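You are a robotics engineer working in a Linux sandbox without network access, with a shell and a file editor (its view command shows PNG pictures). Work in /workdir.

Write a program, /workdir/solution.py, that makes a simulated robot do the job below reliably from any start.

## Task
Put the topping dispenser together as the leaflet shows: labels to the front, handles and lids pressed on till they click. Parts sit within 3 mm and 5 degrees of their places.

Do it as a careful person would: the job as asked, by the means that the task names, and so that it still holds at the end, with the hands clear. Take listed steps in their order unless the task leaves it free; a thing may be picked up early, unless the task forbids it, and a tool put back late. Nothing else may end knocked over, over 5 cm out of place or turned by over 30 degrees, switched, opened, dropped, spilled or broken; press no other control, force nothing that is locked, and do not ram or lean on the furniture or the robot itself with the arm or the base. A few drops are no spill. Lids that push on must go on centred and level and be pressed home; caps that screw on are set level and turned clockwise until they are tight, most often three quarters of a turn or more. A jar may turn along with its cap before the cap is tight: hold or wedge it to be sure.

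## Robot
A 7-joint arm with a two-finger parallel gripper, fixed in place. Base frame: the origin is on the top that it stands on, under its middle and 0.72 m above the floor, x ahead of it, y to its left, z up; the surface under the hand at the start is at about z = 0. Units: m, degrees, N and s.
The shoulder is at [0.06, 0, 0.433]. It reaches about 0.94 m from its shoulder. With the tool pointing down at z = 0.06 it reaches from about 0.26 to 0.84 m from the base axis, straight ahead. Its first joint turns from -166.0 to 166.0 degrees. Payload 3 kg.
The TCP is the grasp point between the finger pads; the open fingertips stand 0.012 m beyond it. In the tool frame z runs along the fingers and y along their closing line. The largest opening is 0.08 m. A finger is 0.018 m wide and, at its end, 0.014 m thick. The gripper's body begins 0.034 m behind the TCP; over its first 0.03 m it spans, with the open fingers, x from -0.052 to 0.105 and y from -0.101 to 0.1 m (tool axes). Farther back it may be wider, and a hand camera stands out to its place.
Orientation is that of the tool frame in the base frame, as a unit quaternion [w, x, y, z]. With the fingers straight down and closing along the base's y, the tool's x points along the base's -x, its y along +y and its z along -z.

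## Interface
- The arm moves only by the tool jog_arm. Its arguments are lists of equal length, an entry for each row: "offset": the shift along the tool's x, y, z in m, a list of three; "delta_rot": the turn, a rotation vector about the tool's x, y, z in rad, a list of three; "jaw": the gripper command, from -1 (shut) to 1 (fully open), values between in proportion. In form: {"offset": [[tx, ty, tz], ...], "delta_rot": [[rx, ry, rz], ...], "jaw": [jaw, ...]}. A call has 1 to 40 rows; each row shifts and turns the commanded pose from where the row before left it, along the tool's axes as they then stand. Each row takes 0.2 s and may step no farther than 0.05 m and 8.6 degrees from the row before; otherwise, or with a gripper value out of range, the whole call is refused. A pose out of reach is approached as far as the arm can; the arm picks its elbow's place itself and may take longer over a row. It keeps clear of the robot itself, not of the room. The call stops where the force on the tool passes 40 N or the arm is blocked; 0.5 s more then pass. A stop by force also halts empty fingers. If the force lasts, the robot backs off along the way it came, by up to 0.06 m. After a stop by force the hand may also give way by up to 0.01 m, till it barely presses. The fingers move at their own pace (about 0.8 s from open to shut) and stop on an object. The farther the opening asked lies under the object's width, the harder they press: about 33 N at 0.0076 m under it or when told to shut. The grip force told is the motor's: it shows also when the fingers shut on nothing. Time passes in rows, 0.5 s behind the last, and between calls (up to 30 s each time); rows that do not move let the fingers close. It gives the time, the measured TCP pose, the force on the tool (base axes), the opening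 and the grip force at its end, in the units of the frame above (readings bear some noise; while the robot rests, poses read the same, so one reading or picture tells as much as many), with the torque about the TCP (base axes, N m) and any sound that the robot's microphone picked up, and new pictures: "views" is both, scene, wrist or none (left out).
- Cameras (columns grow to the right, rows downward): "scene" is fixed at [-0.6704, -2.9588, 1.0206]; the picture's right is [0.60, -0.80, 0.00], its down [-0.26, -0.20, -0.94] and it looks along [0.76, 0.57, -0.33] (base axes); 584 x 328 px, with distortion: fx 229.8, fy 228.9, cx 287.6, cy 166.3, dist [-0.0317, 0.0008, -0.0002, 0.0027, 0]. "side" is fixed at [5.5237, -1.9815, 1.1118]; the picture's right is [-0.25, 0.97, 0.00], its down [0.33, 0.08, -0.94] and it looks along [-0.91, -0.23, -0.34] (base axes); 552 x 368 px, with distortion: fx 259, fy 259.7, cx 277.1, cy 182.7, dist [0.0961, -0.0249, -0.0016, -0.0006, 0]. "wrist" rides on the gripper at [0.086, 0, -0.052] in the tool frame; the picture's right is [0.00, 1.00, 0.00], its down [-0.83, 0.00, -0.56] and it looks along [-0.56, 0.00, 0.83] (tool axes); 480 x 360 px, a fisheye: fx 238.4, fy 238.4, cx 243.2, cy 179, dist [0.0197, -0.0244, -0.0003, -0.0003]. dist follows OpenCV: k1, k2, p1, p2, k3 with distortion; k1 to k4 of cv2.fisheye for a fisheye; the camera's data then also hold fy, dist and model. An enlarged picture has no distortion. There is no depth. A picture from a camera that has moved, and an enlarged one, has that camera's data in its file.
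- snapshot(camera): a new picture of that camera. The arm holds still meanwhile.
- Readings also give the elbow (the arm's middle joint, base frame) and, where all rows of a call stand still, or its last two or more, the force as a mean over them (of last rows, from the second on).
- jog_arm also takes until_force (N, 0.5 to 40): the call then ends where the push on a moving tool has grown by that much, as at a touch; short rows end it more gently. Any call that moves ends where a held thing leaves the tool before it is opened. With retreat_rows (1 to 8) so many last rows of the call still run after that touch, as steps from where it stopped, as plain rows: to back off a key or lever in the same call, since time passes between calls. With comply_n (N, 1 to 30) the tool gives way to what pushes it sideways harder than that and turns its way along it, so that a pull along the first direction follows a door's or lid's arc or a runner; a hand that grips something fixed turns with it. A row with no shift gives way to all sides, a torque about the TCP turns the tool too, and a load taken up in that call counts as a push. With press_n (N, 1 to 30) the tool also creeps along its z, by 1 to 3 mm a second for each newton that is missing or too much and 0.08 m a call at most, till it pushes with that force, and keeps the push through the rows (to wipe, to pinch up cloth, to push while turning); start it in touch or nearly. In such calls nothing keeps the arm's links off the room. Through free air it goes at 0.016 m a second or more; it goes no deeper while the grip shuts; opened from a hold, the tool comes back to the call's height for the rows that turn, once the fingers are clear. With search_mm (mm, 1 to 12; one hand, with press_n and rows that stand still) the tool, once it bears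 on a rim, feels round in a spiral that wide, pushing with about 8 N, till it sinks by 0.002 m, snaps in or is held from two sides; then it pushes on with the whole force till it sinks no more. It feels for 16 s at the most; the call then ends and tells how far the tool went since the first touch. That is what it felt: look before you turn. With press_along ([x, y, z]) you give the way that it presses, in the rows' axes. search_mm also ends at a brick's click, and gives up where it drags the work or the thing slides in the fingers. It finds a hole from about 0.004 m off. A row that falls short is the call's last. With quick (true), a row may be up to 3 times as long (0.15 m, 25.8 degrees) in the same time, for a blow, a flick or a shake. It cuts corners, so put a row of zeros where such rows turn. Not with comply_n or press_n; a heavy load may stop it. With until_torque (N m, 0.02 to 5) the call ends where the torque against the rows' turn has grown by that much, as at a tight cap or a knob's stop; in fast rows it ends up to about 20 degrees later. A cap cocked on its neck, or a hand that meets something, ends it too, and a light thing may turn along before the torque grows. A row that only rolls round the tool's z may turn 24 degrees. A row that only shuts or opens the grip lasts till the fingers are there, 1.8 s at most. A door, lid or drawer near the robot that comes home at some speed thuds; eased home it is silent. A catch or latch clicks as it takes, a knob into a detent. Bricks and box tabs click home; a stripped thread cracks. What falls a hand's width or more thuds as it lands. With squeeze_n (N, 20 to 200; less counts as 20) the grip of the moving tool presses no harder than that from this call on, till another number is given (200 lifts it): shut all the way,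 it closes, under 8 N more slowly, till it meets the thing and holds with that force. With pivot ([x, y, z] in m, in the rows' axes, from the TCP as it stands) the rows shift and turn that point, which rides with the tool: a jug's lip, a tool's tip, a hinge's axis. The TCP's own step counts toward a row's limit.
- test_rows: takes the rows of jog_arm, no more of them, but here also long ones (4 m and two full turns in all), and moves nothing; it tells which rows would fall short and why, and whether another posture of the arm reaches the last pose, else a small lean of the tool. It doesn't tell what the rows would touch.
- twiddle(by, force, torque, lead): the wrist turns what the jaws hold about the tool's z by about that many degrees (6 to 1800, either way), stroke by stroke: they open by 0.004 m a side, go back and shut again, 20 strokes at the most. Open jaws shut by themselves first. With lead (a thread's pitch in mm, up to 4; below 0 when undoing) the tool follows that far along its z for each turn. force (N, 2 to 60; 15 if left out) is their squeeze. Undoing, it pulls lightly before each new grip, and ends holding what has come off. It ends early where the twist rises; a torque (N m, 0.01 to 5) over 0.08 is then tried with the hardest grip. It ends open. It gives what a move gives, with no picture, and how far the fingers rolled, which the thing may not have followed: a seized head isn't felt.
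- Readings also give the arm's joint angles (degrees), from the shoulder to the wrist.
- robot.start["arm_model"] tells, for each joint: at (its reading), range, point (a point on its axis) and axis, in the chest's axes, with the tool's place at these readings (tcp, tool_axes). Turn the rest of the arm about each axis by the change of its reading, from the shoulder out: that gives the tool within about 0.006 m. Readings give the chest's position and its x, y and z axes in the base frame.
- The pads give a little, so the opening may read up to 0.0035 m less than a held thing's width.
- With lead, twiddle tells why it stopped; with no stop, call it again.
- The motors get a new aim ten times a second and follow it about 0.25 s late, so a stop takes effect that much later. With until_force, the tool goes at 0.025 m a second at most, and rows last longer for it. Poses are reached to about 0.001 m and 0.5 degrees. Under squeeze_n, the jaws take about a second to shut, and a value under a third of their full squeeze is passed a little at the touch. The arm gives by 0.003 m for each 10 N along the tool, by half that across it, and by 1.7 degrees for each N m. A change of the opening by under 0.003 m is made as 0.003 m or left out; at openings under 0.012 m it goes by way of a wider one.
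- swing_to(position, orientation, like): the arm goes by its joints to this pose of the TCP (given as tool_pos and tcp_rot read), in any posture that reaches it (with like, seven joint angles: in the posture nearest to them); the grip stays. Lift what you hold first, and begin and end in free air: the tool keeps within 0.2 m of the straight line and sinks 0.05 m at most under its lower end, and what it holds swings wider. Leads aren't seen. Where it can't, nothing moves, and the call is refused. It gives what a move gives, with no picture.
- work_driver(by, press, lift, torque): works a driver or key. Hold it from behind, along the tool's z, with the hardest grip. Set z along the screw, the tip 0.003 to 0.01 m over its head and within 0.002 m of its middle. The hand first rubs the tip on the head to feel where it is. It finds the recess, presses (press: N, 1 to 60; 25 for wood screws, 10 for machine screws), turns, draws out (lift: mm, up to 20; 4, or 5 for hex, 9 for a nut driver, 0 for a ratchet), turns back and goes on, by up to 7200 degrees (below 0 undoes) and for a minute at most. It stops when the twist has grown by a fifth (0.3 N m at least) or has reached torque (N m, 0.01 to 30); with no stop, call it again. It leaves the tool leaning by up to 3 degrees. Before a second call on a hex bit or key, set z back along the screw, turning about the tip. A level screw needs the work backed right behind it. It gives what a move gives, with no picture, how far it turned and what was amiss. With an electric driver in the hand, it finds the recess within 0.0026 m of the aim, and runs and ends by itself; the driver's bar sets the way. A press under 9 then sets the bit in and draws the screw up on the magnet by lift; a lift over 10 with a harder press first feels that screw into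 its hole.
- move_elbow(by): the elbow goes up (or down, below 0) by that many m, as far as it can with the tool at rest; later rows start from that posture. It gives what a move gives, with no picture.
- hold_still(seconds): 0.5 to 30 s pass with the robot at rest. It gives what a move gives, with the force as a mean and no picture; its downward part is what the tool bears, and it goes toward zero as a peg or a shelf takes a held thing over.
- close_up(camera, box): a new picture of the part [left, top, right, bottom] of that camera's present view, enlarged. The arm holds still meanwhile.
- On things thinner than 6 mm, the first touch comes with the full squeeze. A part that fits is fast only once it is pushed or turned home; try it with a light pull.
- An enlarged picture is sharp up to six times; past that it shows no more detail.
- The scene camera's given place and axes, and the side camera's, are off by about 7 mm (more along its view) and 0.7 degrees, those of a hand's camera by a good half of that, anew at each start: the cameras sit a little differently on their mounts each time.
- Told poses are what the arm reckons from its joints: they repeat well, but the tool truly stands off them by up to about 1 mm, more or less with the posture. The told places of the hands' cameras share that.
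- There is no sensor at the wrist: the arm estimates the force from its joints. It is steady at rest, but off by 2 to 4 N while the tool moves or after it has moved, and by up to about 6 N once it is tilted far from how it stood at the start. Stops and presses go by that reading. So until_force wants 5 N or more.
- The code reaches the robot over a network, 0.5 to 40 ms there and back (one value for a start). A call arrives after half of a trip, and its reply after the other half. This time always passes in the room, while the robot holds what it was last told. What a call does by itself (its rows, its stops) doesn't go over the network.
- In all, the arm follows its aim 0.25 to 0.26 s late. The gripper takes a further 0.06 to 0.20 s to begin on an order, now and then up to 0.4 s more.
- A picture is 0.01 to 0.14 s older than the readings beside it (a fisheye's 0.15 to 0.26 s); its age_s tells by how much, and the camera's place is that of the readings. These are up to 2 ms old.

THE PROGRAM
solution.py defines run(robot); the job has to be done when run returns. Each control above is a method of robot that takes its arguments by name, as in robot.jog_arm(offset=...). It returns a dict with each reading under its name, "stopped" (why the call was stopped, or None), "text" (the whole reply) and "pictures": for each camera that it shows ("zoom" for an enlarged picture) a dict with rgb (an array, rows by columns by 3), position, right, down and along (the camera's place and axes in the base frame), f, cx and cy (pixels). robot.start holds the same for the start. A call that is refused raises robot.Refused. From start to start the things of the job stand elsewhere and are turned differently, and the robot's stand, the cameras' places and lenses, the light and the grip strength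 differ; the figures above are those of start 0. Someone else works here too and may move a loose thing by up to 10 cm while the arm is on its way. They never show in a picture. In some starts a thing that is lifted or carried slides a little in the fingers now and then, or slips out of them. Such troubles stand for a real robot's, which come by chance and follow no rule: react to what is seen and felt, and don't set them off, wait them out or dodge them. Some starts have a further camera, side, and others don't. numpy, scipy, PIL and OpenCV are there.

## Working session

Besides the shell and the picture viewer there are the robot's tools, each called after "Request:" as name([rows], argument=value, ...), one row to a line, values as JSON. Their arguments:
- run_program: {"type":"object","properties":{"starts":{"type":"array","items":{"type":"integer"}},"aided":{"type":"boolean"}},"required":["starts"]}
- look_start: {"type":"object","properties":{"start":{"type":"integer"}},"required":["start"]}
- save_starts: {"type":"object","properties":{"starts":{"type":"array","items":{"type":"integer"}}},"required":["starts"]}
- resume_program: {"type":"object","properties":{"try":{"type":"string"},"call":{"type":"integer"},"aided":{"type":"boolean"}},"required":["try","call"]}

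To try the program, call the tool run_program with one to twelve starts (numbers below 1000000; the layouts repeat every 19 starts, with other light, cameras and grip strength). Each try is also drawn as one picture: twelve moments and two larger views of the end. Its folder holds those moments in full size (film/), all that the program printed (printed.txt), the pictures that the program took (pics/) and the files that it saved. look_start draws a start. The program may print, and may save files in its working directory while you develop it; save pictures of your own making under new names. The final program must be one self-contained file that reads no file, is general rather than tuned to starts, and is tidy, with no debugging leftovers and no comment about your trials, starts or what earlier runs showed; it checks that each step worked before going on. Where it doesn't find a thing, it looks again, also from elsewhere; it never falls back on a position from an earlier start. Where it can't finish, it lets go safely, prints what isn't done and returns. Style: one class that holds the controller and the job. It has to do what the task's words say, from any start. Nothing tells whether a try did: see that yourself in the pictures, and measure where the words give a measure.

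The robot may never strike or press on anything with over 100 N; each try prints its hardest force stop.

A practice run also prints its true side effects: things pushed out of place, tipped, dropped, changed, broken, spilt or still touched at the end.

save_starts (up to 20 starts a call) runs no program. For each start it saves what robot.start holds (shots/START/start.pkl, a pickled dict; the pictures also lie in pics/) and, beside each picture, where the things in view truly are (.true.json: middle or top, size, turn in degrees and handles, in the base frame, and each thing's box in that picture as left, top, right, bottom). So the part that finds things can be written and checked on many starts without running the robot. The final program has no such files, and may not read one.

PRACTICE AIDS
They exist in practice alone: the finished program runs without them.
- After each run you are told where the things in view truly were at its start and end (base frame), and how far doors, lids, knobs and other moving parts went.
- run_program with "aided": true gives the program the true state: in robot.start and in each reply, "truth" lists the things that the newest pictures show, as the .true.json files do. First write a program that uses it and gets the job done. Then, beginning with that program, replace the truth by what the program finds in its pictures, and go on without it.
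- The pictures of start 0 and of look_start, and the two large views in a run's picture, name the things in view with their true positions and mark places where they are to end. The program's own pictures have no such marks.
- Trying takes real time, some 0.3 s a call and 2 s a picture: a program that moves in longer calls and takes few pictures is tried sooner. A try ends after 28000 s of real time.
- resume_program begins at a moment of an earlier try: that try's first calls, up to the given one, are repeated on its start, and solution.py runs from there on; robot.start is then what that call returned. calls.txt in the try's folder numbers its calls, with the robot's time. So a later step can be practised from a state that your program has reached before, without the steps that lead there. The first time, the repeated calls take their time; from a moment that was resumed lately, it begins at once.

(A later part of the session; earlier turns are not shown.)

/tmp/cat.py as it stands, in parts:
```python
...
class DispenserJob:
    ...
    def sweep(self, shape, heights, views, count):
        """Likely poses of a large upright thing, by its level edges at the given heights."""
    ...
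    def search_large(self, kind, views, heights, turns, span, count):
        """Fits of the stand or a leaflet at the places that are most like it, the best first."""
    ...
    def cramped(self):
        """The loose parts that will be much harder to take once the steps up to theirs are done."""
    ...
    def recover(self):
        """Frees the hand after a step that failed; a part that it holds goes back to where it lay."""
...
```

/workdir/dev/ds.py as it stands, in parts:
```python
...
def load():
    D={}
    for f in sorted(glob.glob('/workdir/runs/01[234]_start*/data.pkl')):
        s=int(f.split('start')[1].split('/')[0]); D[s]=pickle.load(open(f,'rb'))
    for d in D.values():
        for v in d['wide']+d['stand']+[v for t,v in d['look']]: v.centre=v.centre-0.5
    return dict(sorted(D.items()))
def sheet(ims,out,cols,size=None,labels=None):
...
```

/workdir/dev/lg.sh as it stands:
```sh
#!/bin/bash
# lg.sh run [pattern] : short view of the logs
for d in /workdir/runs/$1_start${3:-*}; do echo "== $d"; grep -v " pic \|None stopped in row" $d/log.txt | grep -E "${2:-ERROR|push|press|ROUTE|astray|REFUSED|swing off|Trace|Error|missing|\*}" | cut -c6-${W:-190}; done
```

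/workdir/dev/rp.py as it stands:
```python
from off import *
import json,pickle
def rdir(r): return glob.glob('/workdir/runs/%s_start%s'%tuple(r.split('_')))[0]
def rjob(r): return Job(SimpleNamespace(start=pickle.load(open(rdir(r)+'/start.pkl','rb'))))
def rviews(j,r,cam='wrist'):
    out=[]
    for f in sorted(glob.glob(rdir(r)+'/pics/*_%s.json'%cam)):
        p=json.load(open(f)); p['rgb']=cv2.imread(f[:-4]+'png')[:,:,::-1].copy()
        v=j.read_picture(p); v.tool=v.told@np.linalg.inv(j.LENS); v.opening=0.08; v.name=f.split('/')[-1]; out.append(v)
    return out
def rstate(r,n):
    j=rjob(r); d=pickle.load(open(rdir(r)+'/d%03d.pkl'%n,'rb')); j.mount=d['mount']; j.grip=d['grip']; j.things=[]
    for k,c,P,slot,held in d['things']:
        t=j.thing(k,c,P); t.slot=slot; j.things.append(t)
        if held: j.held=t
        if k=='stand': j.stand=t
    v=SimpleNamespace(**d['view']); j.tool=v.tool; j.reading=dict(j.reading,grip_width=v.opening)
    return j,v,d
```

Request:
run_program(starts=[0,1,2,3,6,7,9,12,13,18], aided=true)

```text
start 0: the program ran to its end; ended at 1661 s after 857 calls; force stops 1, the hardest at 40 N; side effects: togo leaflet was pushed out of place; togo was pushed out of place; picture: runs/020_start0/film.png
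truly, at the start (base frame, m): dispenser stand middle [0.334, -0.171, 0.053], turned 163.0 degrees; chute middle [0.182, -0.323, 0.042], turned -76.0 degrees; paddle wheel middle [0.359, -0.392, 0.018], turned 141.0 degrees; green hopper middle [0.567, -0.022, 0.048], turned -47.0 degrees; chute middle [0.449, 0.022, 0.042], turned -31.0 degrees; paddle wheel middle [0.632, -0.099, 0.018], turned 178.0 degrees; orange hopper middle [0.123, -0.181, 0.048], turned -33.0 degrees; dispenser handle middle [0.503, -0.26, 0.01], turned 46.0 degrees; hopper lid middle [0.221, -0.448, 0.013], turned 50.0 degrees; dispenser handle middle [0.538, -0.209, 0.01], turned -93.0 degrees; hopper lid middle [0.677, 0.063, 0.013], turned 9.0 degrees
truly, at the end (base frame, m): dispenser stand middle [0.333, -0.171, 0.053], turned 163.0 degrees; chute middle [0.221, -0.289, 0.042], turned -76.0 degrees; green hopper middle [0.567, -0.022, 0.048], turned -47.0 degrees; chute middle [0.449, 0.022, 0.042], turned -31.0 degrees; paddle wheel middle [0.632, -0.099, 0.018], turned 178.0 degrees; orange hopper middle [0.123, -0.181, 0.048], turned -33.0 degrees; dispenser handle middle [0.503, -0.26, 0.01], turned 46.0 degrees; dispenser handle middle [0.538, -0.209, 0.01], turned -93.0 degrees; hopper lid middle [0.677, 0.063, 0.013], turned 9.0 degrees
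truly, parts that move: breakfast box tuck flap turns from 90 (shut) to 0 (open) degrees: -0 at the start, -0 to -0 on the way, 0 at the end; breakfast box left lid wing turns from 90 (shut) to 0 (open) degrees: 0 at the start, 0 to 0 on the way, 0 at the end; breakfast box lid turns from 90 (shut) to 0 (open) degrees: -0 at the start, -0 to -0 on the way, 0 at the end; breakfast box left inner wall turns from 90 (shut) to 0 (open) degrees: 0 at the start, 0 to 0 on the way, 0 at the end; breakfast box left back ear turns from 90 (shut) to 0 (open) degrees: 0 at the start, 0 to 0.3 on the way, 0.3 at the end; breakfast box left wall top turns from 90 (shut) to 0 (open) degrees: 0 at the start, 0 to 0 on the way, 0 at the end; breakfast box left outer wall turns from 90 (shut) to 0 (open) degrees: -0 at the start, -0 to -0 on the way, 0 at the end; breakfast box left front ear turns from 90 (shut) to 0 (open) degrees: -0 at the start, -0 to -0 on the way, -0 at the end
Stopped: the chute has moved
Not fitted: left chute, right chute, left wheel, right wheel, left handle, right handle, left hopper, right hopper, left lid, right lid

start 1: the program ran to its end; ended at 1208 s after 737 calls; force stops 0; side effects: none; picture: runs/020_start1/film.png
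truly, at the start (base frame, m): dispenser stand middle [0.273, -0.189, 0.053], turned 138.0 degrees; chute middle [0.376, -0.079, 0.042], turned -3.0 degrees; paddle wheel middle [0.305, -0.395, 0.018], turned 88.0 degrees; green hopper middle [0.519, -0.067, 0.048], turned 102.0 degrees; chute middle [0.444, -0.023, 0.042], turned 133.0 degrees; paddle wheel middle [0.564, -0.146, 0.018], turned 134.0 degrees; orange hopper middle [0.084, -0.263, 0.048], turned -92.0 degrees; dispenser handle middle [0.467, -0.161, 0.01], turned 125.0 degrees; hopper lid middle [0.212, -0.337, 0.013], turned 60.0 degrees; dispenser handle middle [0.468, -0.251, 0.01], turned 44.0 degrees; hopper lid middle [0.647, 0.069, 0.013], turned 37.0 degrees
truly, at the end (base frame, m): dispenser stand middle [0.273, -0.189, 0.053], turned 138.0 degrees; chute middle [0.233, -0.158, 0.119], turned -42.0 degrees; paddle wheel middle [0.257, -0.432, 0.018], turned 86.0 degrees; green hopper middle [0.519, -0.067, 0.048], turned 102.0 degrees; chute middle [0.308, -0.225, 0.119], turned 138.0 degrees; paddle wheel middle [0.564, -0.146, 0.018], turned 134.0 degrees; orange hopper middle [0.084, -0.263, 0.048], turned -92.0 degrees; dispenser handle middle [0.467, -0.161, 0.01], turned 125.0 degrees; hopper lid middle [0.212, -0.337, 0.013], turned 60.0 degrees; dispenser handle middle [0.468, -0.251, 0.01], turned 44.0 degrees; hopper lid middle [0.647, 0.069, 0.013], turned 37.0 degrees
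truly, parts that move: breakfast box left inner wall turns from 90 (shut) to 0 (open) degrees: 0 at the start, 0 to 0 on the way, 0 at the end; breakfast box left wall top turns from 90 (shut) to 0 (open) degrees: 0 at the start, 0 to 0 on the way, 0 at the end; breakfast box left outer wall turns from 90 (shut) to 0 (open) degrees: -0 at the start, -0 to -0 on the way, -0 at the end; breakfast box left back ear turns from 90 (shut) to 0 (open) degrees: 0 at the start, 0 to 0 on the way, 0 at the end; breakfast box left front ear turns from 90 (shut) to 0 (open) degrees: -0 at the start, -0 to -0 on the way, -0 at the end
Stopped: the wheel doesn't go in
Not fitted: left wheel, right wheel, left handle, right handle, left hopper, right hopper, left lid, right lid

start 2: the program ran to its end; ended at 1083 s after 589 calls; force stops 0; side effects: none; picture: runs/020_start2/film.png
truly, at the start (base frame, m): dispenser stand middle [0.335, 0.246, 0.053], turned -64.0 degrees; chute middle [0.411, 0.069, 0.042], turned 57.0 degrees; paddle wheel middle [0.531, 0.048, 0.018], turned -180.0 degrees; green hopper middle [0.425, 0.497, 0.048], turned 90.0 degrees; chute middle [0.238, 0.442, 0.042], turned -54.0 degrees; paddle wheel middle [0.528, 0.404, 0.018], turned 170.0 degrees; orange hopper middle [0.275, 0.044, 0.048], turned -25.0 degrees; dispenser handle middle [0.504, 0.149, 0.01], turned 123.0 degrees; hopper lid middle [0.435, -0.029, 0.013], turned 148.0 degrees; dispenser handle middle [0.5, 0.237, 0.01], turned 36.0 degrees; hopper lid middle [0.504, 0.584, 0.013], turned 150.0 degrees
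truly, at the end (base frame, m): dispenser stand middle [0.335, 0.246, 0.053], turned -64.0 degrees; chute middle [0.36, 0.202, 0.119], turned -63.0 degrees; paddle wheel middle [0.354, 0.199, 0.13], turned -63.0 degrees; green hopper middle [0.425, 0.497, 0.048], turned 90.0 degrees; chute middle [0.315, 0.292, 0.119], turned -64.0 degrees; paddle wheel middle [0.309, 0.289, 0.13], turned -64.0 degrees; orange hopper middle [0.275, 0.044, 0.048], turned -25.0 degrees; dispenser handle middle [0.517, 0.231, 0.016], turned -119.0 degrees; hopper lid middle [0.435, -0.029, 0.013], turned 148.0 degrees; dispenser handle middle [0.499, 0.343, 0.016], turned 125.0 degrees; hopper lid middle [0.504, 0.584, 0.013], turned 150.0 degrees
truly, parts that move: breakfast box left inner wall turns from 90 (shut) to 0 (open) degrees: 0 at the start, 0 to 0 on the way, 0 at the end; breakfast box left wall top turns from 90 (shut) to 0 (open) degrees: 0 at the start, 0 to 0 on the way, 0 at the end; breakfast box left outer wall turns from 90 (shut) to 0 (open) degrees: -0 at the start, -0 to -0 on the way, -0 at the end; breakfast box left front ear turns from 90 (shut) to 0 (open) degrees: -0 at the start, -0 to -0 on the way, -0 at the end
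Stopped: no handle could be brought into place
Not fitted: left handle, right handle, left hopper, right hopper, left lid, right lid

start 3: the program ran to its end; ended at 807 s after 478 calls; force stops 0; side effects: none; picture: runs/020_start3/film.png
truly, at the start (base frame, m): dispenser stand middle [0.376, 0.235, 0.053], turned 115.0 degrees; chute middle [0.4, 0.057, 0.042], turned 77.0 degrees; paddle wheel middle [0.532, 0.151, 0.018], turned 157.0 degrees; green hopper middle [0.303, 0.438, 0.048], turned -179.0 degrees; chute middle [0.426, 0.556, 0.042], turned -94.0 degrees; paddle wheel middle [0.414, 0.425, 0.018], turned -152.0 degrees; orange hopper middle [0.377, -0.032, 0.048], turned -163.0 degrees; dispenser handle middle [0.52, 0.254, 0.01], turned -21.0 degrees; hopper lid middle [0.529, -0.044, 0.013], turned 167.0 degrees; dispenser handle middle [0.515, 0.339, 0.01], turned -126.0 degrees; hopper lid middle [0.492, 0.664, 0.013], turned -31.0 degrees; leaflet middle [0.107, 0.475, 0.133], turned 88.0 degrees
truly, at the end (base frame, m): dispenser stand middle [0.376, 0.235, 0.053], turned 115.0 degrees; chute middle [0.352, 0.279, 0.119], turned 115.0 degrees; green hopper middle [0.393, 0.188, 0.199], turned 115.0 degrees; chute middle [0.394, 0.188, 0.119], turned -65.0 degrees; paddle wheel middle [0.359, 0.282, 0.13], turned 115.0 degrees; orange hopper middle [0.352, 0.279, 0.199], turned 115.0 degrees; dispenser handle middle [0.391, 0.297, 0.13], turned 115.0 degrees; hopper lid middle [0.393, 0.188, 0.252], turned 25.0 degrees; dispenser handle middle [0.434, 0.207, 0.13], turned 115.0 degrees; hopper lid middle [0.352, 0.279, 0.252], turned -65.0 degrees; leaflet middle [0.107, 0.475, 0.133], turned 88.0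 degrees
truly, parts that move: breakfast box front wall turns from 90 (shut) to 0 (open) degrees: 0 at the start, 0 to 0 on the way, 0 at the end; breakfast box back wall turns from 90 (shut) to 0 (open) degrees: -0 at the start, -0 to -0 on the way, -0 at the end; breakfast box left inner wall turns from 90 (shut) to 0 (open) degrees: 0 at the start, 0 to 0 on the way, 0 at the end; breakfast box left wall top turns from 90 (shut) to 0 (open) degrees: 0 at the start, 0 to 0 on the way, 0 at the end; breakfast box left outer wall turns from 90 (shut) to 0 (open) degrees: -0 at the start, -0 to -0 on the way, -0 at the end; breakfast box left back ear turns from 90 (shut) to 0 (open) degrees: 0 at the start, 0 to 0 on the way, 0 at the end; breakfast box left front ear turns from 90 (shut) to 0 (open) degrees: -0 at the start, -0 to -0 on the way, -0 at the end; breakfast box left lid wing turns from 90 (shut) to 0 (open) degrees: 0 at the start, 0 to 0 on the way, 0 at the end
The dispenser is put together.

start 6: the program ran to its end; ended at 1342 s after 767 calls; force stops 0; side effects: none; picture: runs/020_start6/film.png
truly, at the start (base frame, m): dispenser stand middle [0.378, -0.001, 0.053], turned -133.0 degrees; chute middle [0.254, -0.282, 0.042], turned -74.0 degrees; paddle wheel middle [0.389, -0.301, 0.018], turned 99.0 degrees; green hopper middle [0.576, 0.063, 0.048], turned 48.0 degrees; chute middle [0.454, -0.114, 0.042], turned -105.0 degrees; paddle wheel middle [0.578, -0.044, 0.018], turned 153.0 degrees; orange hopper middle [0.225, -0.107, 0.048], turned -105.0 degrees; dispenser handle middle [0.475, -0.247, 0.01], turned 27.0 degrees; hopper lid middle [0.33, -0.378, 0.013], turned 31.0 degrees; dispenser handle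 middle [0.536, -0.184, 0.01], turned -114.0 degrees; hopper lid middle [0.793, 0.062, 0.013], turned 61.0 degrees; leaflet middle [0.369, 0.307, 0.133], turned 53.0 degrees
truly, at the end (base frame, m): dispenser stand middle [0.378, -0.001, 0.053], turned -133.0 degrees; chute middle [0.346, -0.04, 0.119], turned -132.0 degrees; paddle wheel middle [0.341, -0.036, 0.13], turned 48.0 degrees; green hopper middle [0.576, 0.063, 0.048], turned 48.0 degrees; chute middle [0.415, 0.034, 0.119], turned 47.0 degrees; paddle wheel middle [0.41, 0.039, 0.13], turned -133.0 degrees; orange hopper middle [0.693, -0.023, 0.048], turned -90.0 degrees; dispenser handle middle [0.501, -0.184, 0.016], turned 120.0 degrees; hopper lid middle [0.33, -0.378, 0.013], turned 31.0 degrees; dispenser handle middle [0.245, -0.188, 0.016], turned -24.0 degrees; hopper lid middle [0.793, 0.062, 0.013], turned 61.0 degrees
truly, parts that move: breakfast box left inner wall turns from 90 (shut) to 0 (open) degrees: 0 at the start, 0 to 0 on the way, 0 at the end; breakfast box left wall top turns from 90 (shut) to 0 (open) degrees: 0 at the start, 0 to 0 on the way, 0 at the end; breakfast box left front ear turns from 90 (shut) to 0 (open) degrees: -0 at the start, -0 to -0 on the way, -0 at the end; breakfast box left outer wall turns from 90 (shut) to 0 (open) degrees: -0 at the start, -0 to -0 on the way, -0 at the end
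Stopped: the arm can't get there
Not fitted: left handle, right handle, left hopper, right hopper, left lid, right lid

start 7: the program ran to its end; ended at 995 s after 575 calls; force stops 0; side effects: topper wheel1 on the floor; picture: runs/020_start7/film.png
truly, at the start (base frame, m): dispenser stand middle [0.264, 0.259, 0.053], turned -102.0 degrees; chute middle [0.46, 0.236, 0.042], turned -174.0 degrees; paddle wheel middle [0.455, 0.043, 0.018], turned -162.0 degrees; green hopper middle [0.239, 0.535, 0.048], turned 69.0 degrees; chute middle [0.354, 0.442, 0.042], turned 162.0 degrees; paddle wheel middle [0.495, 0.489, 0.018], turned -161.0 degrees; orange hopper middle [0.34, 0.018, 0.048], turned -152.0 degrees; dispenser handle middle [0.385, 0.17, 0.01], turned 97.0 degrees; hopper lid middle [0.472, -0.058, 0.013], turned 70.0 degrees; dispenser handle middle [0.49, 0.326, 0.01], turned 95.0 degrees; hopper lid middle [0.446, 0.591, 0.013], turned 95.0 degrees
truly, at the end (base frame, m): dispenser stand middle [0.264, 0.259, 0.053], turned -102.0 degrees; chute middle [0.257, 0.209, 0.119], turned 79.0 degrees; paddle wheel middle [0.455, 0.043, 0.018], turned -162.0 degrees; green hopper middle [0.239, 0.535, 0.048], turned 69.0 degrees; chute middle [0.278, 0.308, 0.119], turned 78.0 degrees; orange hopper middle [0.34, 0.018, 0.048], turned -152.0 degrees; dispenser handle middle [0.385, 0.17, 0.01], turned 97.0 degrees; hopper lid middle [0.472, -0.058, 0.013], turned 70.0 degrees; dispenser handle middle [0.49, 0.326, 0.01], turned 95.0 degrees; hopper lid middle [0.446, 0.591, 0.013], turned 95.0 degrees
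truly, parts that move: breakfast box left inner wall turns from 90 (shut) to 0 (open) degrees: 0 at the start, 0 to 0 on the way, 0 at the end; breakfast box left wall top turns from 90 (shut) to 0 (open) degrees: 0 at the start, 0 to 0 on the way, 0 at the end; breakfast box left outer wall turns from 90 (shut) to 0 (open) degrees: -0 at the start, -0 to -0 on the way, -0 at the end; breakfast box left back ear turns from 90 (shut) to 0 (open) degrees: 0 at the start, 0 to 0 on the way, 0 at the end
Stopped: the hand can't get down to the wheel
Not fitted: left wheel, right wheel, left handle, right handle, left hopper, right hopper, left lid, right lid

start 9: the program ran to its end; ended at 1233 s after 722 calls; force stops 3, the hardest at 40 N; side effects: none; picture: runs/020_start9/film.png
truly, at the start (base frame, m): dispenser stand middle [0.29, 0.317, 0.053], turned -82.0 degrees; chute middle [0.347, 0.064, 0.042], turned -153.0 degrees; paddle wheel middle [0.479, 0.064, 0.018], turned -161.0 degrees; green hopper middle [0.431, 0.418, 0.048], turned 71.0 degrees; chute middle [0.432, 0.206, 0.042], turned 73.0 degrees; paddle wheel middle [0.412, 0.557, 0.018], turned -136.0 degrees; orange hopper middle [0.249, 0.139, 0.048], turned -56.0 degrees; dispenser handle middle [0.529, 0.237, 0.01], turned 109.0 degrees; hopper lid middle [0.53, -0.076, 0.013], turned 103.0 degrees; dispenser handle middle [0.452, 0.32, 0.01], turned 90.0 degrees; hopper lid middle [0.428, 0.662, 0.013], turned 170.0 degrees; leaflet middle [0.091, 0.451, 0.133], turned 91.0 degrees
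truly, at the end (base frame, m): dispenser stand middle [0.29, 0.317, 0.053], turned -82.0 degrees; chute middle [0.286, 0.366, 0.119], turned -83.0 degrees; green hopper middle [0.286, 0.366, 0.199], turned -83.0 degrees; chute middle [0.299, 0.267, 0.119], turned -81.0 degrees; paddle wheel middle [0.279, 0.366, 0.13], turned -84.0 degrees; orange hopper middle [0.299, 0.268, 0.199], turned -81.0 degrees; dispenser handle middle [0.256, 0.261, 0.13], turned 98.0 degrees; hopper lid middle [0.286, 0.366, 0.252], turned 7.0 degrees; hopper lid middle [0.299, 0.268, 0.252], turned 99.0 degrees; leaflet middle [0.091, 0.451, 0.133], turned 91.0 degrees
truly, parts that move: breakfast box left inner wall turns from 90 (shut) to 0 (open) degrees: 0 at the start, 0 to 0 on the way, 0 at the end; breakfast box left wall top turns from 90 (shut) to 0 (open) degrees: 0 at the start, 0 to 0 on the way, 0 at the end; breakfast box left outer wall turns from 90 (shut) to 0 (open) degrees: -0 at the start, -0 to -0 on the way, -0 at the end; breakfast box left back ear turns from 90 (shut) to 0 (open) degrees: 0 at the start, 0 to 0 on the way, 0 at the end
The dispenser is put together.

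start 12: the program ran to its end; ended at 809 s after 463 calls; force stops 0; side effects: none; picture: runs/020_start12/film.png
truly, at the start (base frame, m): dispenser stand middle [0.454, -0.035, 0.053], turned 128.0 degrees; chute middle [0.304, -0.074, 0.042], turned -120.0 degrees; paddle wheel middle [0.395, -0.343, 0.018], turned 111.0 degrees; green hopper middle [0.503, 0.105, 0.048], turned -55.0 degrees; chute middle [0.61, 0.052, 0.042], turned 41.0 degrees; paddle wheel middle [0.659, -0.015, 0.018], turned 151.0 degrees; orange hopper middle [0.309, -0.305, 0.048], turned -137.0 degrees; dispenser handle middle [0.463, -0.206, 0.01], turned 175.0 degrees; hopper lid middle [0.319, -0.418, 0.013], turned 60.0 degrees; dispenser handle middle [0.588, -0.128, 0.01], turned 123.0 degrees; hopper lid middle [0.768, 0.026, 0.013], turned 71.0 degrees
truly, at the end (base frame, m): dispenser stand middle [0.454, -0.035, 0.053], turned 128.0 degrees; chute middle [0.482, -0.076, 0.119], turned -52.0 degrees; paddle wheel middle [0.488, -0.071, 0.13], turned 129.0 degrees; green hopper middle [0.482, -0.076, 0.199], turned 128.0 degrees; chute middle [0.421, 0.003, 0.119], turned 128.0 degrees; paddle wheel middle [0.427, 0.007, 0.13], turned 128.0 degrees; orange hopper middle [0.422, 0.003, 0.199], turned 128.0 degrees; dispenser handle middle [0.456, 0.03, 0.13], turned 128.0 degrees; hopper lid middle [0.422, 0.003, 0.252], turned 128.0 degrees; dispenser handle middle [0.516, -0.048, 0.13], turned -51.0 degrees; hopper lid middle [0.482, -0.076, 0.252], turned 39.0 degrees
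truly, parts that move: breakfast box left inner wall turns from 90 (shut) to 0 (open) degrees: 0 at the start, 0 to 0 on the way, 0 at the end; breakfast box left wall top turns from 90 (shut) to 0 (open) degrees: 0 at the start, 0 to 0 on the way, 0 at the end; breakfast box left front ear turns from 90 (shut) to 0 (open) degrees: -0 at the start, -0 to -0 on the way, -0 at the end; breakfast box left outer wall turns from 90 (shut) to 0 (open) degrees: -0 at the start, -0 to -0 on the way, -0 at the end; breakfast box left back ear turns from 90 (shut) to 0 (open) degrees: 0 at the start, 0 to 0 on the way, 0 at the end
The dispenser is put together.

start 13: the program ran to its end; ended at 854 s after 515 calls; force stops 0; side effects: none; picture: runs/020_start13/film.png
truly, at the start (base frame, m): dispenser stand middle [0.292, 0.248, 0.053], turned 91.0 degrees; chute middle [0.466, 0.25, 0.042], turned 117.0 degrees; paddle wheel middle [0.456, 0.095, 0.018], turned -164.0 degrees; green hopper middle [0.415, 0.666, 0.048], turned 37.0 degrees; chute middle [0.286, 0.447, 0.042], turned -144.0 degrees; paddle wheel middle [0.432, 0.44, 0.018], turned -137.0 degrees; orange hopper middle [0.311, 0.029, 0.048], turned -22.0 degrees; dispenser handle middle [0.383, 0.088, 0.01], turned 101.0 degrees; hopper lid middle [0.491, -0.02, 0.013], turned 86.0 degrees; dispenser handle middle [0.393, 0.342, 0.01], turned 110.0 degrees; hopper lid middle [0.417, 0.552, 0.013], turned -43.0 degrees
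truly, at the end (base frame, m): dispenser stand middle [0.292, 0.248, 0.053], turned 91.0 degrees; chute middle [0.29, 0.199, 0.119], turned 91.0 degrees; green hopper middle [0.29, 0.199, 0.199], turned 91.0 degrees; chute middle [0.288, 0.298, 0.119], turned -89.0 degrees; orange hopper middle [0.288, 0.298, 0.199], turned 91.0 degrees; dispenser handle middle [0.335, 0.2, 0.13], turned -88.0 degrees; hopper lid middle [0.288, 0.298, 0.252], turned 1.0 degrees; dispenser handle middle [0.329, 0.299, 0.13], turned -88.0 degrees; hopper lid middle [0.29, 0.199, 0.252], turned -179.0 degrees; leaflet middle [0.063, 0.457, 0.133], turned 90.0 degrees
truly, parts that move: breakfast box left inner wall turns from 90 (shut) to 0 (open) degrees: 0 at the start, 0 to 0 on the way, 0 at the end; breakfast box left outer wall turns from 90 (shut) to 0 (open) degrees: -0 at the start, -0 to -0 on the way, -0 at the end; breakfast box left front ear turns from 90 (shut) to 0 (open) degrees: -0 at the start, -0 to -0 on the way, -0 at the end; breakfast box left back ear turns from 90 (shut) to 0 (open) degrees: 0 at the start, 0 to 0 on the way, 0 at the end; breakfast box left lid wing turns from 90 (shut) to 0 (open) degrees: 0 at the start, 0 to 0 on the way, 0 at the end; breakfast box front wall turns from 90 (shut) to 0 (open) degrees: 0 at the start, 0 to 0 on the way, 0 at the end; breakfast box left wall top turns from 90 (shut) to 0 (open) degrees: 0 at the start, 0 to 0 on the way, 0 at the end; breakfast box back wall turns from 90 (shut) to 0 (open) degrees: -0 at the start, -0 to -0 on the way, -0 at the end
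The dispenser is put together.

start 18: the program ran to its end; ended at 1205 s after 589 calls; force stops 0; side effects: topper chute0 on the floor; picture: runs/020_start18/film.png
truly, at the start (base frame, m): dispenser stand middle [0.28, 0.225, 0.053], turned -33.0 degrees; chute middle [0.352, -0.049, 0.042], turned -95.0 degrees; paddle wheel middle [0.43, 0.018, 0.018], turned 171.0 degrees; green hopper middle [0.388, 0.638, 0.048], turned -77.0 degrees; chute middle [0.279, 0.403, 0.042], turned 132.0 degrees; paddle wheel middle [0.376, 0.438, 0.018], turned 163.0 degrees; orange hopper middle [0.292, 0.035, 0.048], turned 68.0 degrees; hopper lid middle [0.457, -0.071, 0.013], turned -80.0 degrees; dispenser handle middle [0.483, 0.376, 0.01], turned -88.0 degrees; hopper lid middle [0.404, 0.555, 0.013], turned 92.0 degrees; leaflet middle [0.044, 0.453, 0.133], turned 90.0 degrees
truly, at the end (base frame, m): dispenser stand middle [0.28, 0.225, 0.053], turned -33.0 degrees; chute middle [0.176, 0.13, -0.692], turned -59.0 degrees; paddle wheel middle [0.43, 0.018, 0.018], turned 171.0 degrees; green hopper middle [0.388, 0.638, 0.048], turned -77.0 degrees; chute middle [0.24, 0.255, 0.119], turned -33.0 degrees; orange hopper middle [0.292, 0.035, 0.048], turned 68.0 degrees; dispenser handle middle [0.462, 0.112, 0.01], turned 18.0 degrees; hopper lid middle [0.457, -0.071, 0.013], turned -80.0 degrees
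truly, parts that move: breakfast box left inner wall turns from 90 (shut) to 0 (open) degrees: 0 at the start, 0 to 0 on the way, 0 at the end; breakfast box left front ear turns from 90 (shut) to 0 (open) degrees: -0 at the start, -0 to -0 on the way, -0 at the end; breakfast box left lid wing turns from 90 (shut) to 0 (open) degrees: 0 at the start, 0 to 0 on the way, 0 at the end; breakfast box lid turns from 90 (shut) to 0 (open) degrees: -0 at the start, -0 to -0 on the way, -0 at the end; breakfast box back wall turns from 90 (shut) to 0 (open) degrees: -0 at the start, -0 to -0 on the way, -0 at the end; breakfast box tuck flap turns from 90 (shut) to 0 (open) degrees: -0 at the start, -0 to -0 on the way, -0 at the end; breakfast box left wall top turns from 90 (shut) to 0 (open) degrees: 0 at the start, 0 to 0 on the way, 0 at the end; breakfast box left outer wall turns from 90 (shut) to 0 (open) degrees: -0 at the start, -0 to -0 on the way, -0 at the end
Stopped: no chute is to be seen
Not fitted: right chute, left wheel, right wheel, left handle, right handle, left hopper, right hopper, left lid, right lid
```

```bash
cd /workdir
W=150 dev/lg.sh 020 "ERROR|PLAN|ROUTE|missing|found|leaflet 0|\*|DROP|calib" 0 | head -50
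```

```text
== /workdir/runs/020_start0
  21 leaflet 0.569 T-
  21 leaflet 0.517 T-
  21 leaflet 0.461 T-
  49 calibrate 4 0.2 [3.14 -4.14 4.76 -2.37 -11.34 -3.21]
  49 calibrate 0.225 [2.88 -5.61 4.06 -6.47 -10.41 1.03] T[-436.60 1045.90 -0.4] y-21.7 t0
  49 leaflet 0.637 T-
  66 found hopper green 0.537 T[-4.00 -0.6 -0.5] y85.2 t0
  70 found hopper green 0.27 T[72.30 244.20 -0.5] y47.9 t0
  78 REFUSED it found no way there; nothing moved
  83 found hopper orange 0.591 T[-418.70 947.90 -0.5] y81.1 t0
 100 found hopper orange 0.557 T[-8.10 -0.7 -0.5] y90.3 t0
 118 found hopper orange 0.474 T[-381.80 914.70 -0.5] y80.5 t0
 121 found hopper orange 0.364 T[-349.10 1012.80 -0.5] y77.3 t0
 125 found hopper orange 0.347 T[-285.00 798.30 -0.5] y61.7 t0
 142 found wheel red 0.598 T[4.90 -3.60 -0.1] y0.2 t90
 148 found wheel red 0.489 T[6.50 0.3 -0.1] y0.3 t90
 160 found chute black 0.638 T[-7.40 -7.20 -0.1] y-0.8 t0
 166 found chute black 0.573 T[7.00 0.1 -0.8] y0.4 t0
 173 found chute black 0.462 T[39.30 -115.10 -0.1] y-50.1 t0
 188 REFUSED it found no way there; nothing moved
 195 found lid black 0.606 T[-966.70 770.20 -0.1] y-40.2 t0
 212 found lid black 0.592 T[3.00 -6.40 0.6] y0.1 t0
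 218 found lid black 0.528 T[7.30 1.70 0] y0.4 t0
 225 found handle white 0.348 T[5.80 -3.00 -0.3] y-46.0 t0
 228 found handle white 0.345 T[6.40 -3.30 -0.2] y-87.0 t0
 228 missing
 266 found hopper green 0.465 T[-1.00 -1.00 -1.20] y-179.3 t0
 288 found hopper orange 0.606 T[-348.70 922.20 -20.00] y-103.2 t0
 293 found hopper orange 0.47 T[-310.30 885.40 -20.00] y-101.2 t0
 298 found hopper orange 0.467 T[-208.10 831.90 -0.5] y89.1 t0
 330 found chute black 0.547 T[-6.10 4.20 -0.2] y0.1 t0
 330 missing
 349 REFUSED it found no way there; nothing moved
 378 found hopper orange 0.555 T[-4.10 7.30 -0.5] y90.4 t0
 391 REFUSED it found no way there; nothing moved
 397 found hopper orange 0.486 T[-407.50 905.20 -20.00] y-107.1 t0
 402 found hopper orange 0.436 T[-369.20 866.00 -20.00] y-103.9 t0
 406 found hopper orange 0.432 T[-345.80 941.80 -20.00] y168.5 t0
 411 found hopper orange 0.401 T[-305.30 801.90 -0.5] y77.9 t0
 411 PLAN chute 0 chute fit 40 32.96 [0.851 98.46 0.147 132.87 0 40.00]
 438 ERROR chute 0 the hand can't get down to the chute
 441 missing
 461 REFUSED it found no way there; nothing moved
 479 found hopper orange 0.651 T[-427.60 954.10 -0.5] y79.3 t0
 496 found hopper orange 0.598 T[-5.40 6.00 -0.5] y90.5 t0
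 511 found hopper orange 0.477 T[-280.10 827.00 -20.00] y-103.7 t0
 516 found hopper orange 0.475 T[-355.50 891.70 -0.5] y79.4 t0
 516 PLAN chute 0 chute fit 40 39.75 [0.851 98.46 0.147 132.87 0 40.00]
 538 ERROR chute 0 it isn't where it lay
```

View /workdir/runs/020_start0/film.png

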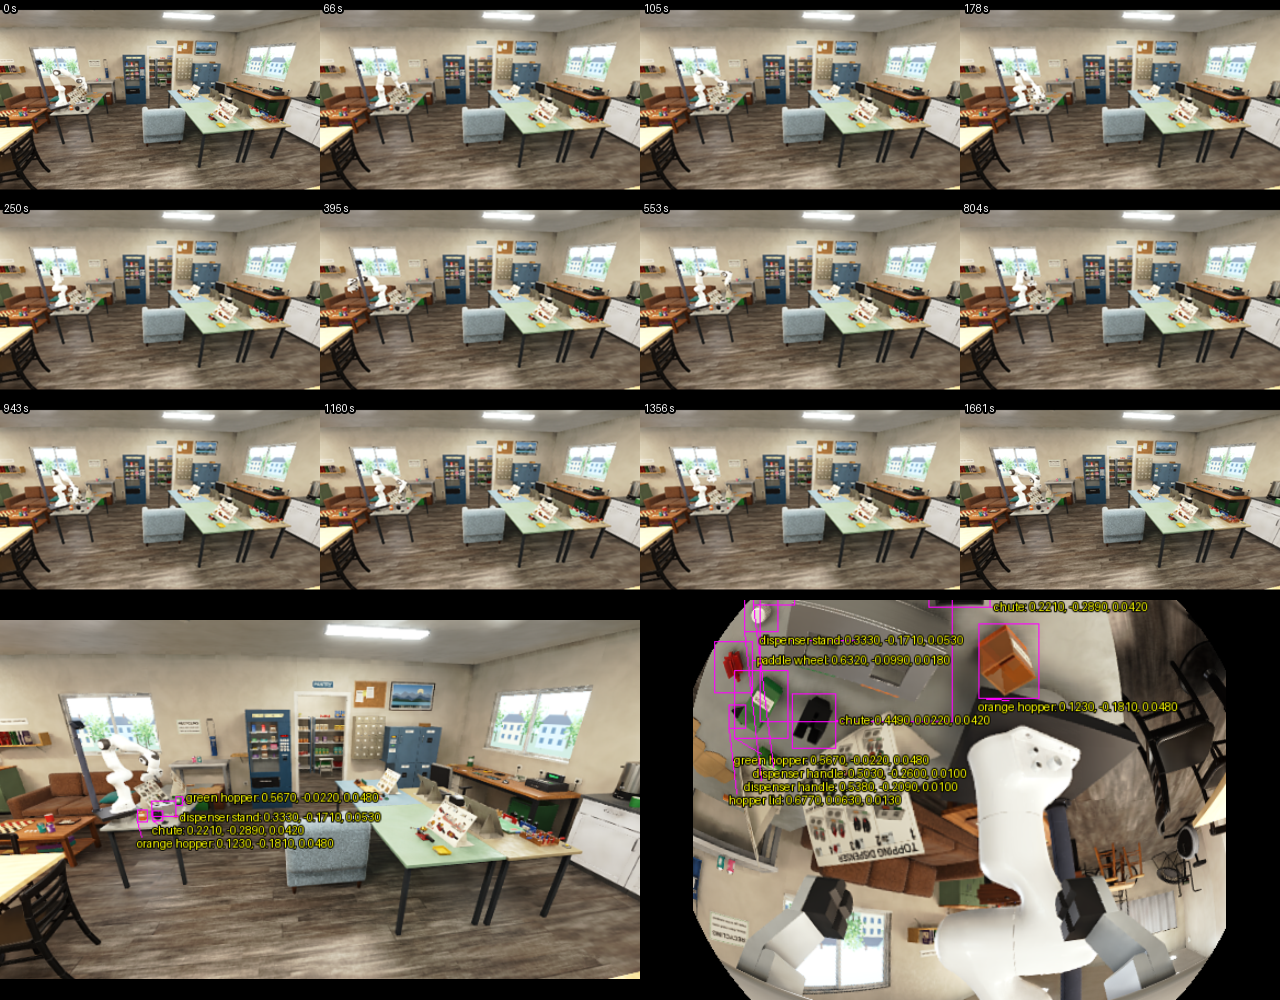

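```bash
cd /workdir; grep -h " stand (" runs/020_start*/log.txt | cut -c1-150; grep -h "calibrate [0-9] " runs/020_start*/log.txt | cut -c1-100; cat > dev/t23.py <<'E'
from rp import *
for r in sys.argv[1:]:
    j=rjob(r); V=rviews(j,r)[:6]
    if len(V)<6 or 'wrist' in V[0].name and 0: pass
    V=[j.wide]+[v for v in V if not v.name.startswith('000')][:5]
    t=[t for t in pickle.load(open(rdir(r)+'/start.pkl','rb'))['truth'] if 'stand' in t['name']]
    print(r,[v.name for v in V[1:]],t[0]['centre'] if t else None)
    t0=time.time(); fits=j.search_large('stand',V,[0.1045],(0,180),0.028,8)
    print([(p[:2,3].round(2).tolist(),round(a,2)) for p,a in fits],time.time()-t0)
    print([p[:2,3].round(2).tolist() for p in j.sweep(j.shapes['stand'],[0.1045],V,8)])
    sheet([v.rgb[::-1,::-1] for v in V],'/tmp/a.png',3)
E
python3 dev/t23.py 020_0
```

```text
  34   21 stand (([0.327 -0.182] 0.42) ([-0.105 0.876] 0.439))
  33   18 stand (([0.269 -0.187] 0.753) ([0.343 -0.255] 0.329))
  34   19 stand (([0.443 -0.03] 0.465) ([-0.003 -0.268] 0.317))
  31   20 stand (([0.291 0.252] 0.738) ([-0.08 0.333] 0.432))
  27   19 stand (([0.281 0.223] 0.604) ([0.213 0.264] 0.37))
  35   20 stand (([0.337 0.247] 0.724) ([0.077 -0.709] 0.396))
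  30   18 stand (([0.373 0.235] 0.64) ([-0.038 0.361] 0.348))
  29   21 stand (([0.385 -0.001] 0.48) ([0.732 0.829] 0.359))
  32   20 stand (([0.263 0.256] 0.663) ([0.016 0.374] 0.473))
  30   19 stand (([0.298 0.314] 0.673) ([-0.01 0.354] 0.361))
  81   49 calibrate 4 0.2 [3.14 -4.14 4.76 -2.37 -11.34 -3.21]
  84   50 calibrate 4 0.888 [-0.418 3.24 -3.29 0.009 2.96 -11.82]
  78   48 calibrate 4 0.854 [-0.096 5.38 6.89 -1.44 -1.58 2.22]
  66   46 calibrate 4 0.881 [-6.43 -0.413 4.63 5.21 4.86 6.58]
  65   49 calibrate 4 0.874 [1.36 0.975 7.10 6.26 -6.79 1.08]
  79   47 calibrate 4 0.89 [1.96 -1.80 2.58 0.497 -1.35 -5.33]
  68   47 calibrate 4 0.862 [-1.83 -0.737 2.21 -2.72 1.87 -3.69]
  71   50 calibrate 4 0.89 [1.26 1.31 -11.53 6.64 2.89 -8.02]
  81   50 calibrate 4 0.888 [-0.326 0.938 0.144 -0.041 1.47 -10.67]
  66   48 calibrate 4 0.88 [1.90 -3.17 -0.195 10.36 0.993 8.83]
020_0 ['007_wrist.json', '010_wrist.json', '014_wrist.json', '017_wrist.json', '021_wrist.json'] [0.334, -0.171, 0.053]
[([-0.1, 0.88], np.float64(0.44)), ([0.33, -0.18], np.float64(0.42)), ([-0.16, 0.82], np.float64(0.41)), ([0.63, 0.89], np.float64(0.41)), ([0.67, 0.92], np.float64(0.39)), ([0.62, 0.88], np.float64(0.39)), ([0.62, 0.85], np.float64(0.36)), ([-0.03, 0.82], np.float64(0.35))] 3.638216257095337
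[[0.33, -0.18], [-0.12, 0.85], [0.61, 0.87], [-0.03, 0.82], [0.67, 0.94], [-0.15, 0.82], [0.61, 0.84], [0.65, 0.87]]
```

View /tmp/a.png

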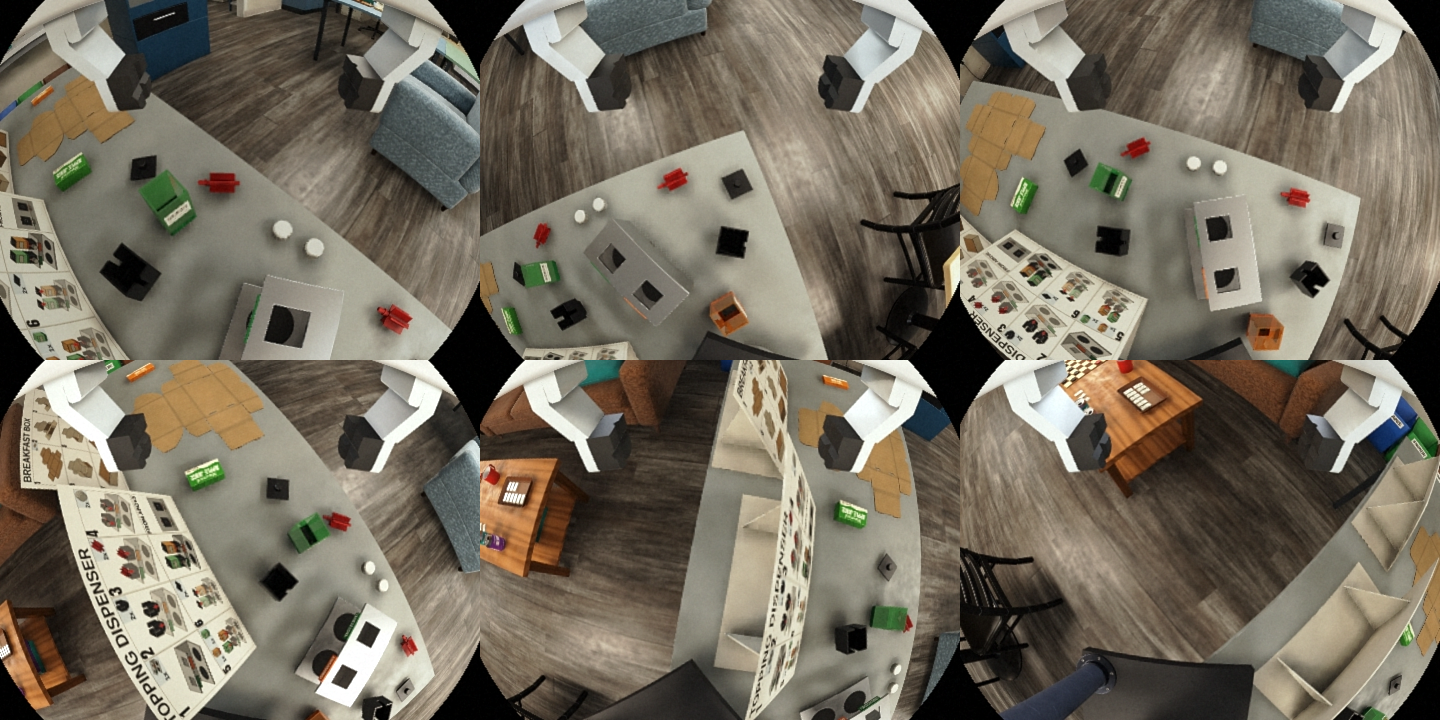

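```bash
cd /workdir; W=160 dev/lg.sh 020 "." 1 | sed -n '/PLAN wheel/,$p' | head -24;  W=160 dev/lg.sh 020 "ERROR|push" 1 | tail -n +4 | cut -c1-110 | awk 'NR%5==0' ; grep -B1 -A1 "mate chute" runs/020_start1/log.txt | grep pic | head -4
```

```text
 206 PLAN wheel 1 wheel fit 20 63.55 [0.241 -31.15 0.133 81.84 15.30 19.53]
 212 look wheel 0.771 [-0.4 -0.4 -0.6 0 0 -0] T[0.2 0 -0.8] y-0.3 t90
 219 look wheel 0.748 [0 -0.1 0.1 0 0 -0] T[0.2 -0.1 -0.7] y-0.3 t90
 221 width 0.0067 [0.82 0.13 -0.13]
 228 grip wheel 0.351 [0.1 0.1 0.2 -2.00 -1.10 0.4] 0.481 [-6.00 0.4 9.70 -1.70 -10.40 -0.3] T[0.9 -1.00 5.20] y-1.1 t83
 228 mate chute 0.626 [-0.5 -0 1.00 0 0 0.1] T[0.1 -0.4 -0.4] y0.1 t0
 234 grip wheel 0.469 [-0 -0.2 0.2 -0.1 0.2 -0.1] 0.474 [0 -0.2 0.3 -0.1 0.1 -0.1] T[-0.1 2.20 -6.00] y-0.2 t93
 234 mate chute 0.844 [-0.1 0.1 0.1 0 0 -0] T[0 -0.6 -0.3] y0.1 t0
 242 push 27.84 [-8.20 -0.8 26.60 -0.1 -0 -0.4] [0.2 0 -0.5] T[-2.80 3.00 -15.60] y-2.3 t109 rel[37.30 -4.10 172.00] 2
 244 grip wheel 0.151 [0.1 -0.1 0.3 1.20 0.3 0.7] 0.396 [7.10 -0.2 -10.10 1.10 14.30 1.60] T[-3.10 1.80 -16.00] y-1.9 t109
 244 mate chute 0.815 [0.1 0.7 -0.1 0 0 0] T[0.5 -1.00 -0.4] y0.1 t0
 253 push 30.76 [-8.70 -0.8 29.50 0 0.1 -0.1] [-0.3 0.9 0.4] T[-3.90 3.00 -15.70] y-2.0 t109 rel[35.90 -4.00 175.00] 2
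 256 grip wheel 0.15 [0.2 -0 0 1.00 0.2 0] 0.443 [6.90 -0.2 -9.80 1.10 16.40 1.10] T[-3.70 2.20 -15.60] y-1.5 t109
 256 mate chute 0.967 [-0.1 -0.2 0.2 0 0 0] T[0.7 -1.00 -0.2] y0.1 t0
 265 push 32.90 [-9.00 -0.7 31.60 0 -0.1 0.4] [-1.50 -0.5 1.60] T[-1.30 0.5 -4.40] y-1.5 t94 rel[38.70 -4.20 166.00] 2
 267 grip wheel 0.424 [0.3 -0.5 -0.2 1.00 0.4 0.4] 0.484 [0 -0.2 1.40 -0.3 3.10 -0.6] T[-1.20 0.4 -5.00] y-1.2 t94
 267 mate chute 0.941 [-0.2 0.1 -0.6 0 0 -0] T[0.7 -1.20 -0.8] y0.1 t0
 276 push 31.09 [-8.70 -0.4 29.90 0.2 0 0.2] [-0.5 0 0.2] T[-0.8 0.4 -5.70] y0.2 t91 rel[39.50 -3.50 165.00] 0
 279 ERROR wheel 1 the wheel doesn't go in
 287 grip wheel 0.477 [0 0.5 -0.3 0.5 0.7 -0.1] 0.535 [0.9 -0.6 -4.80 1.50 -1.20 0.6] T[-0.9 0 -5.70] y-1.5 t100
 292 put wheel [0.4 -0.5 -0.4 0.2 0.2 -0] [0.59 0.59 3.43]
 296 PLAN wheel 1 wheel fit 20 87.41 [0.241 -31.36 0.134 82.12 15.30 19.53]
 302 look wheel 0.788 [-0.8 -1.00 -0.4 0 -0 4.40] T[0.1 -0.3 -0.7] y0.4 t90
 313 look wheel 0.772 [0.1 -0.2 0.2 0 -0 0] T[0.2 -0.5 -0.5] y0.5 t90
 279 ERROR wheel 1 the wheel doesn't go in
 370 ERROR wheel 1 the wheel doesn't go in
 459 ERROR wheel 1 the wheel doesn't go in
 592 push 35.37 [-6.90 0.7 34.70 0.1 -0.1 0] [-0.4 0.6 -0.3] T[0.4 -1.50 -0.8] y0.0 t91 rel[44.40 -3.00 165.00
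 680 push 28.20 [-7.80 -0.2 27.10 -0 0 0] [0.5 1.20 1.00] T[-4.00 0.6 -14.40] y-1.8 t111 rel[38.00 -4.80 173.0
 805 push 34.92 [-4.90 -0.1 34.60 0.3 0 -0.2] [-0.1 0.9 0.1] T[0.1 -1.30 -0.2] y2.6 t91 rel[46.50 -3.90 164.00
 897 push 35.06 [-8.70 0.1 34.00 0 0.1 0.1] [1.40 -0.1 0.9] T[-0.6 -0.6 -2.50] y3.9 t92 rel[40.90 -3.60 166.00
 982 push 35.63 [-8.10 0.2 34.70 -0.5 -0.1 0] [1.40 1.80 -0.3] T[-0 -1.00 -2.30] y5.1 t92 rel[42.30 -3.60 166.
1076 push 35.18 [-8.80 0.3 34.10 -0.1 0.2 0] [0.6 0.6 1.00] T[-0.6 -1.40 -2.30] y7.1 t93 rel[41.60 -4.30 166.0
1170 push 35.38 [-9.20 -0.1 34.20 0.1 0.1 -0] [1.60 1.60 1.60] T[-0.3 -1.50 -1.30] y1.0 t91 rel[41.60 -4.30 16
 365  228    pic 23
 373  234    pic 24
 387  244    pic 25
 402  256    pic 26
```

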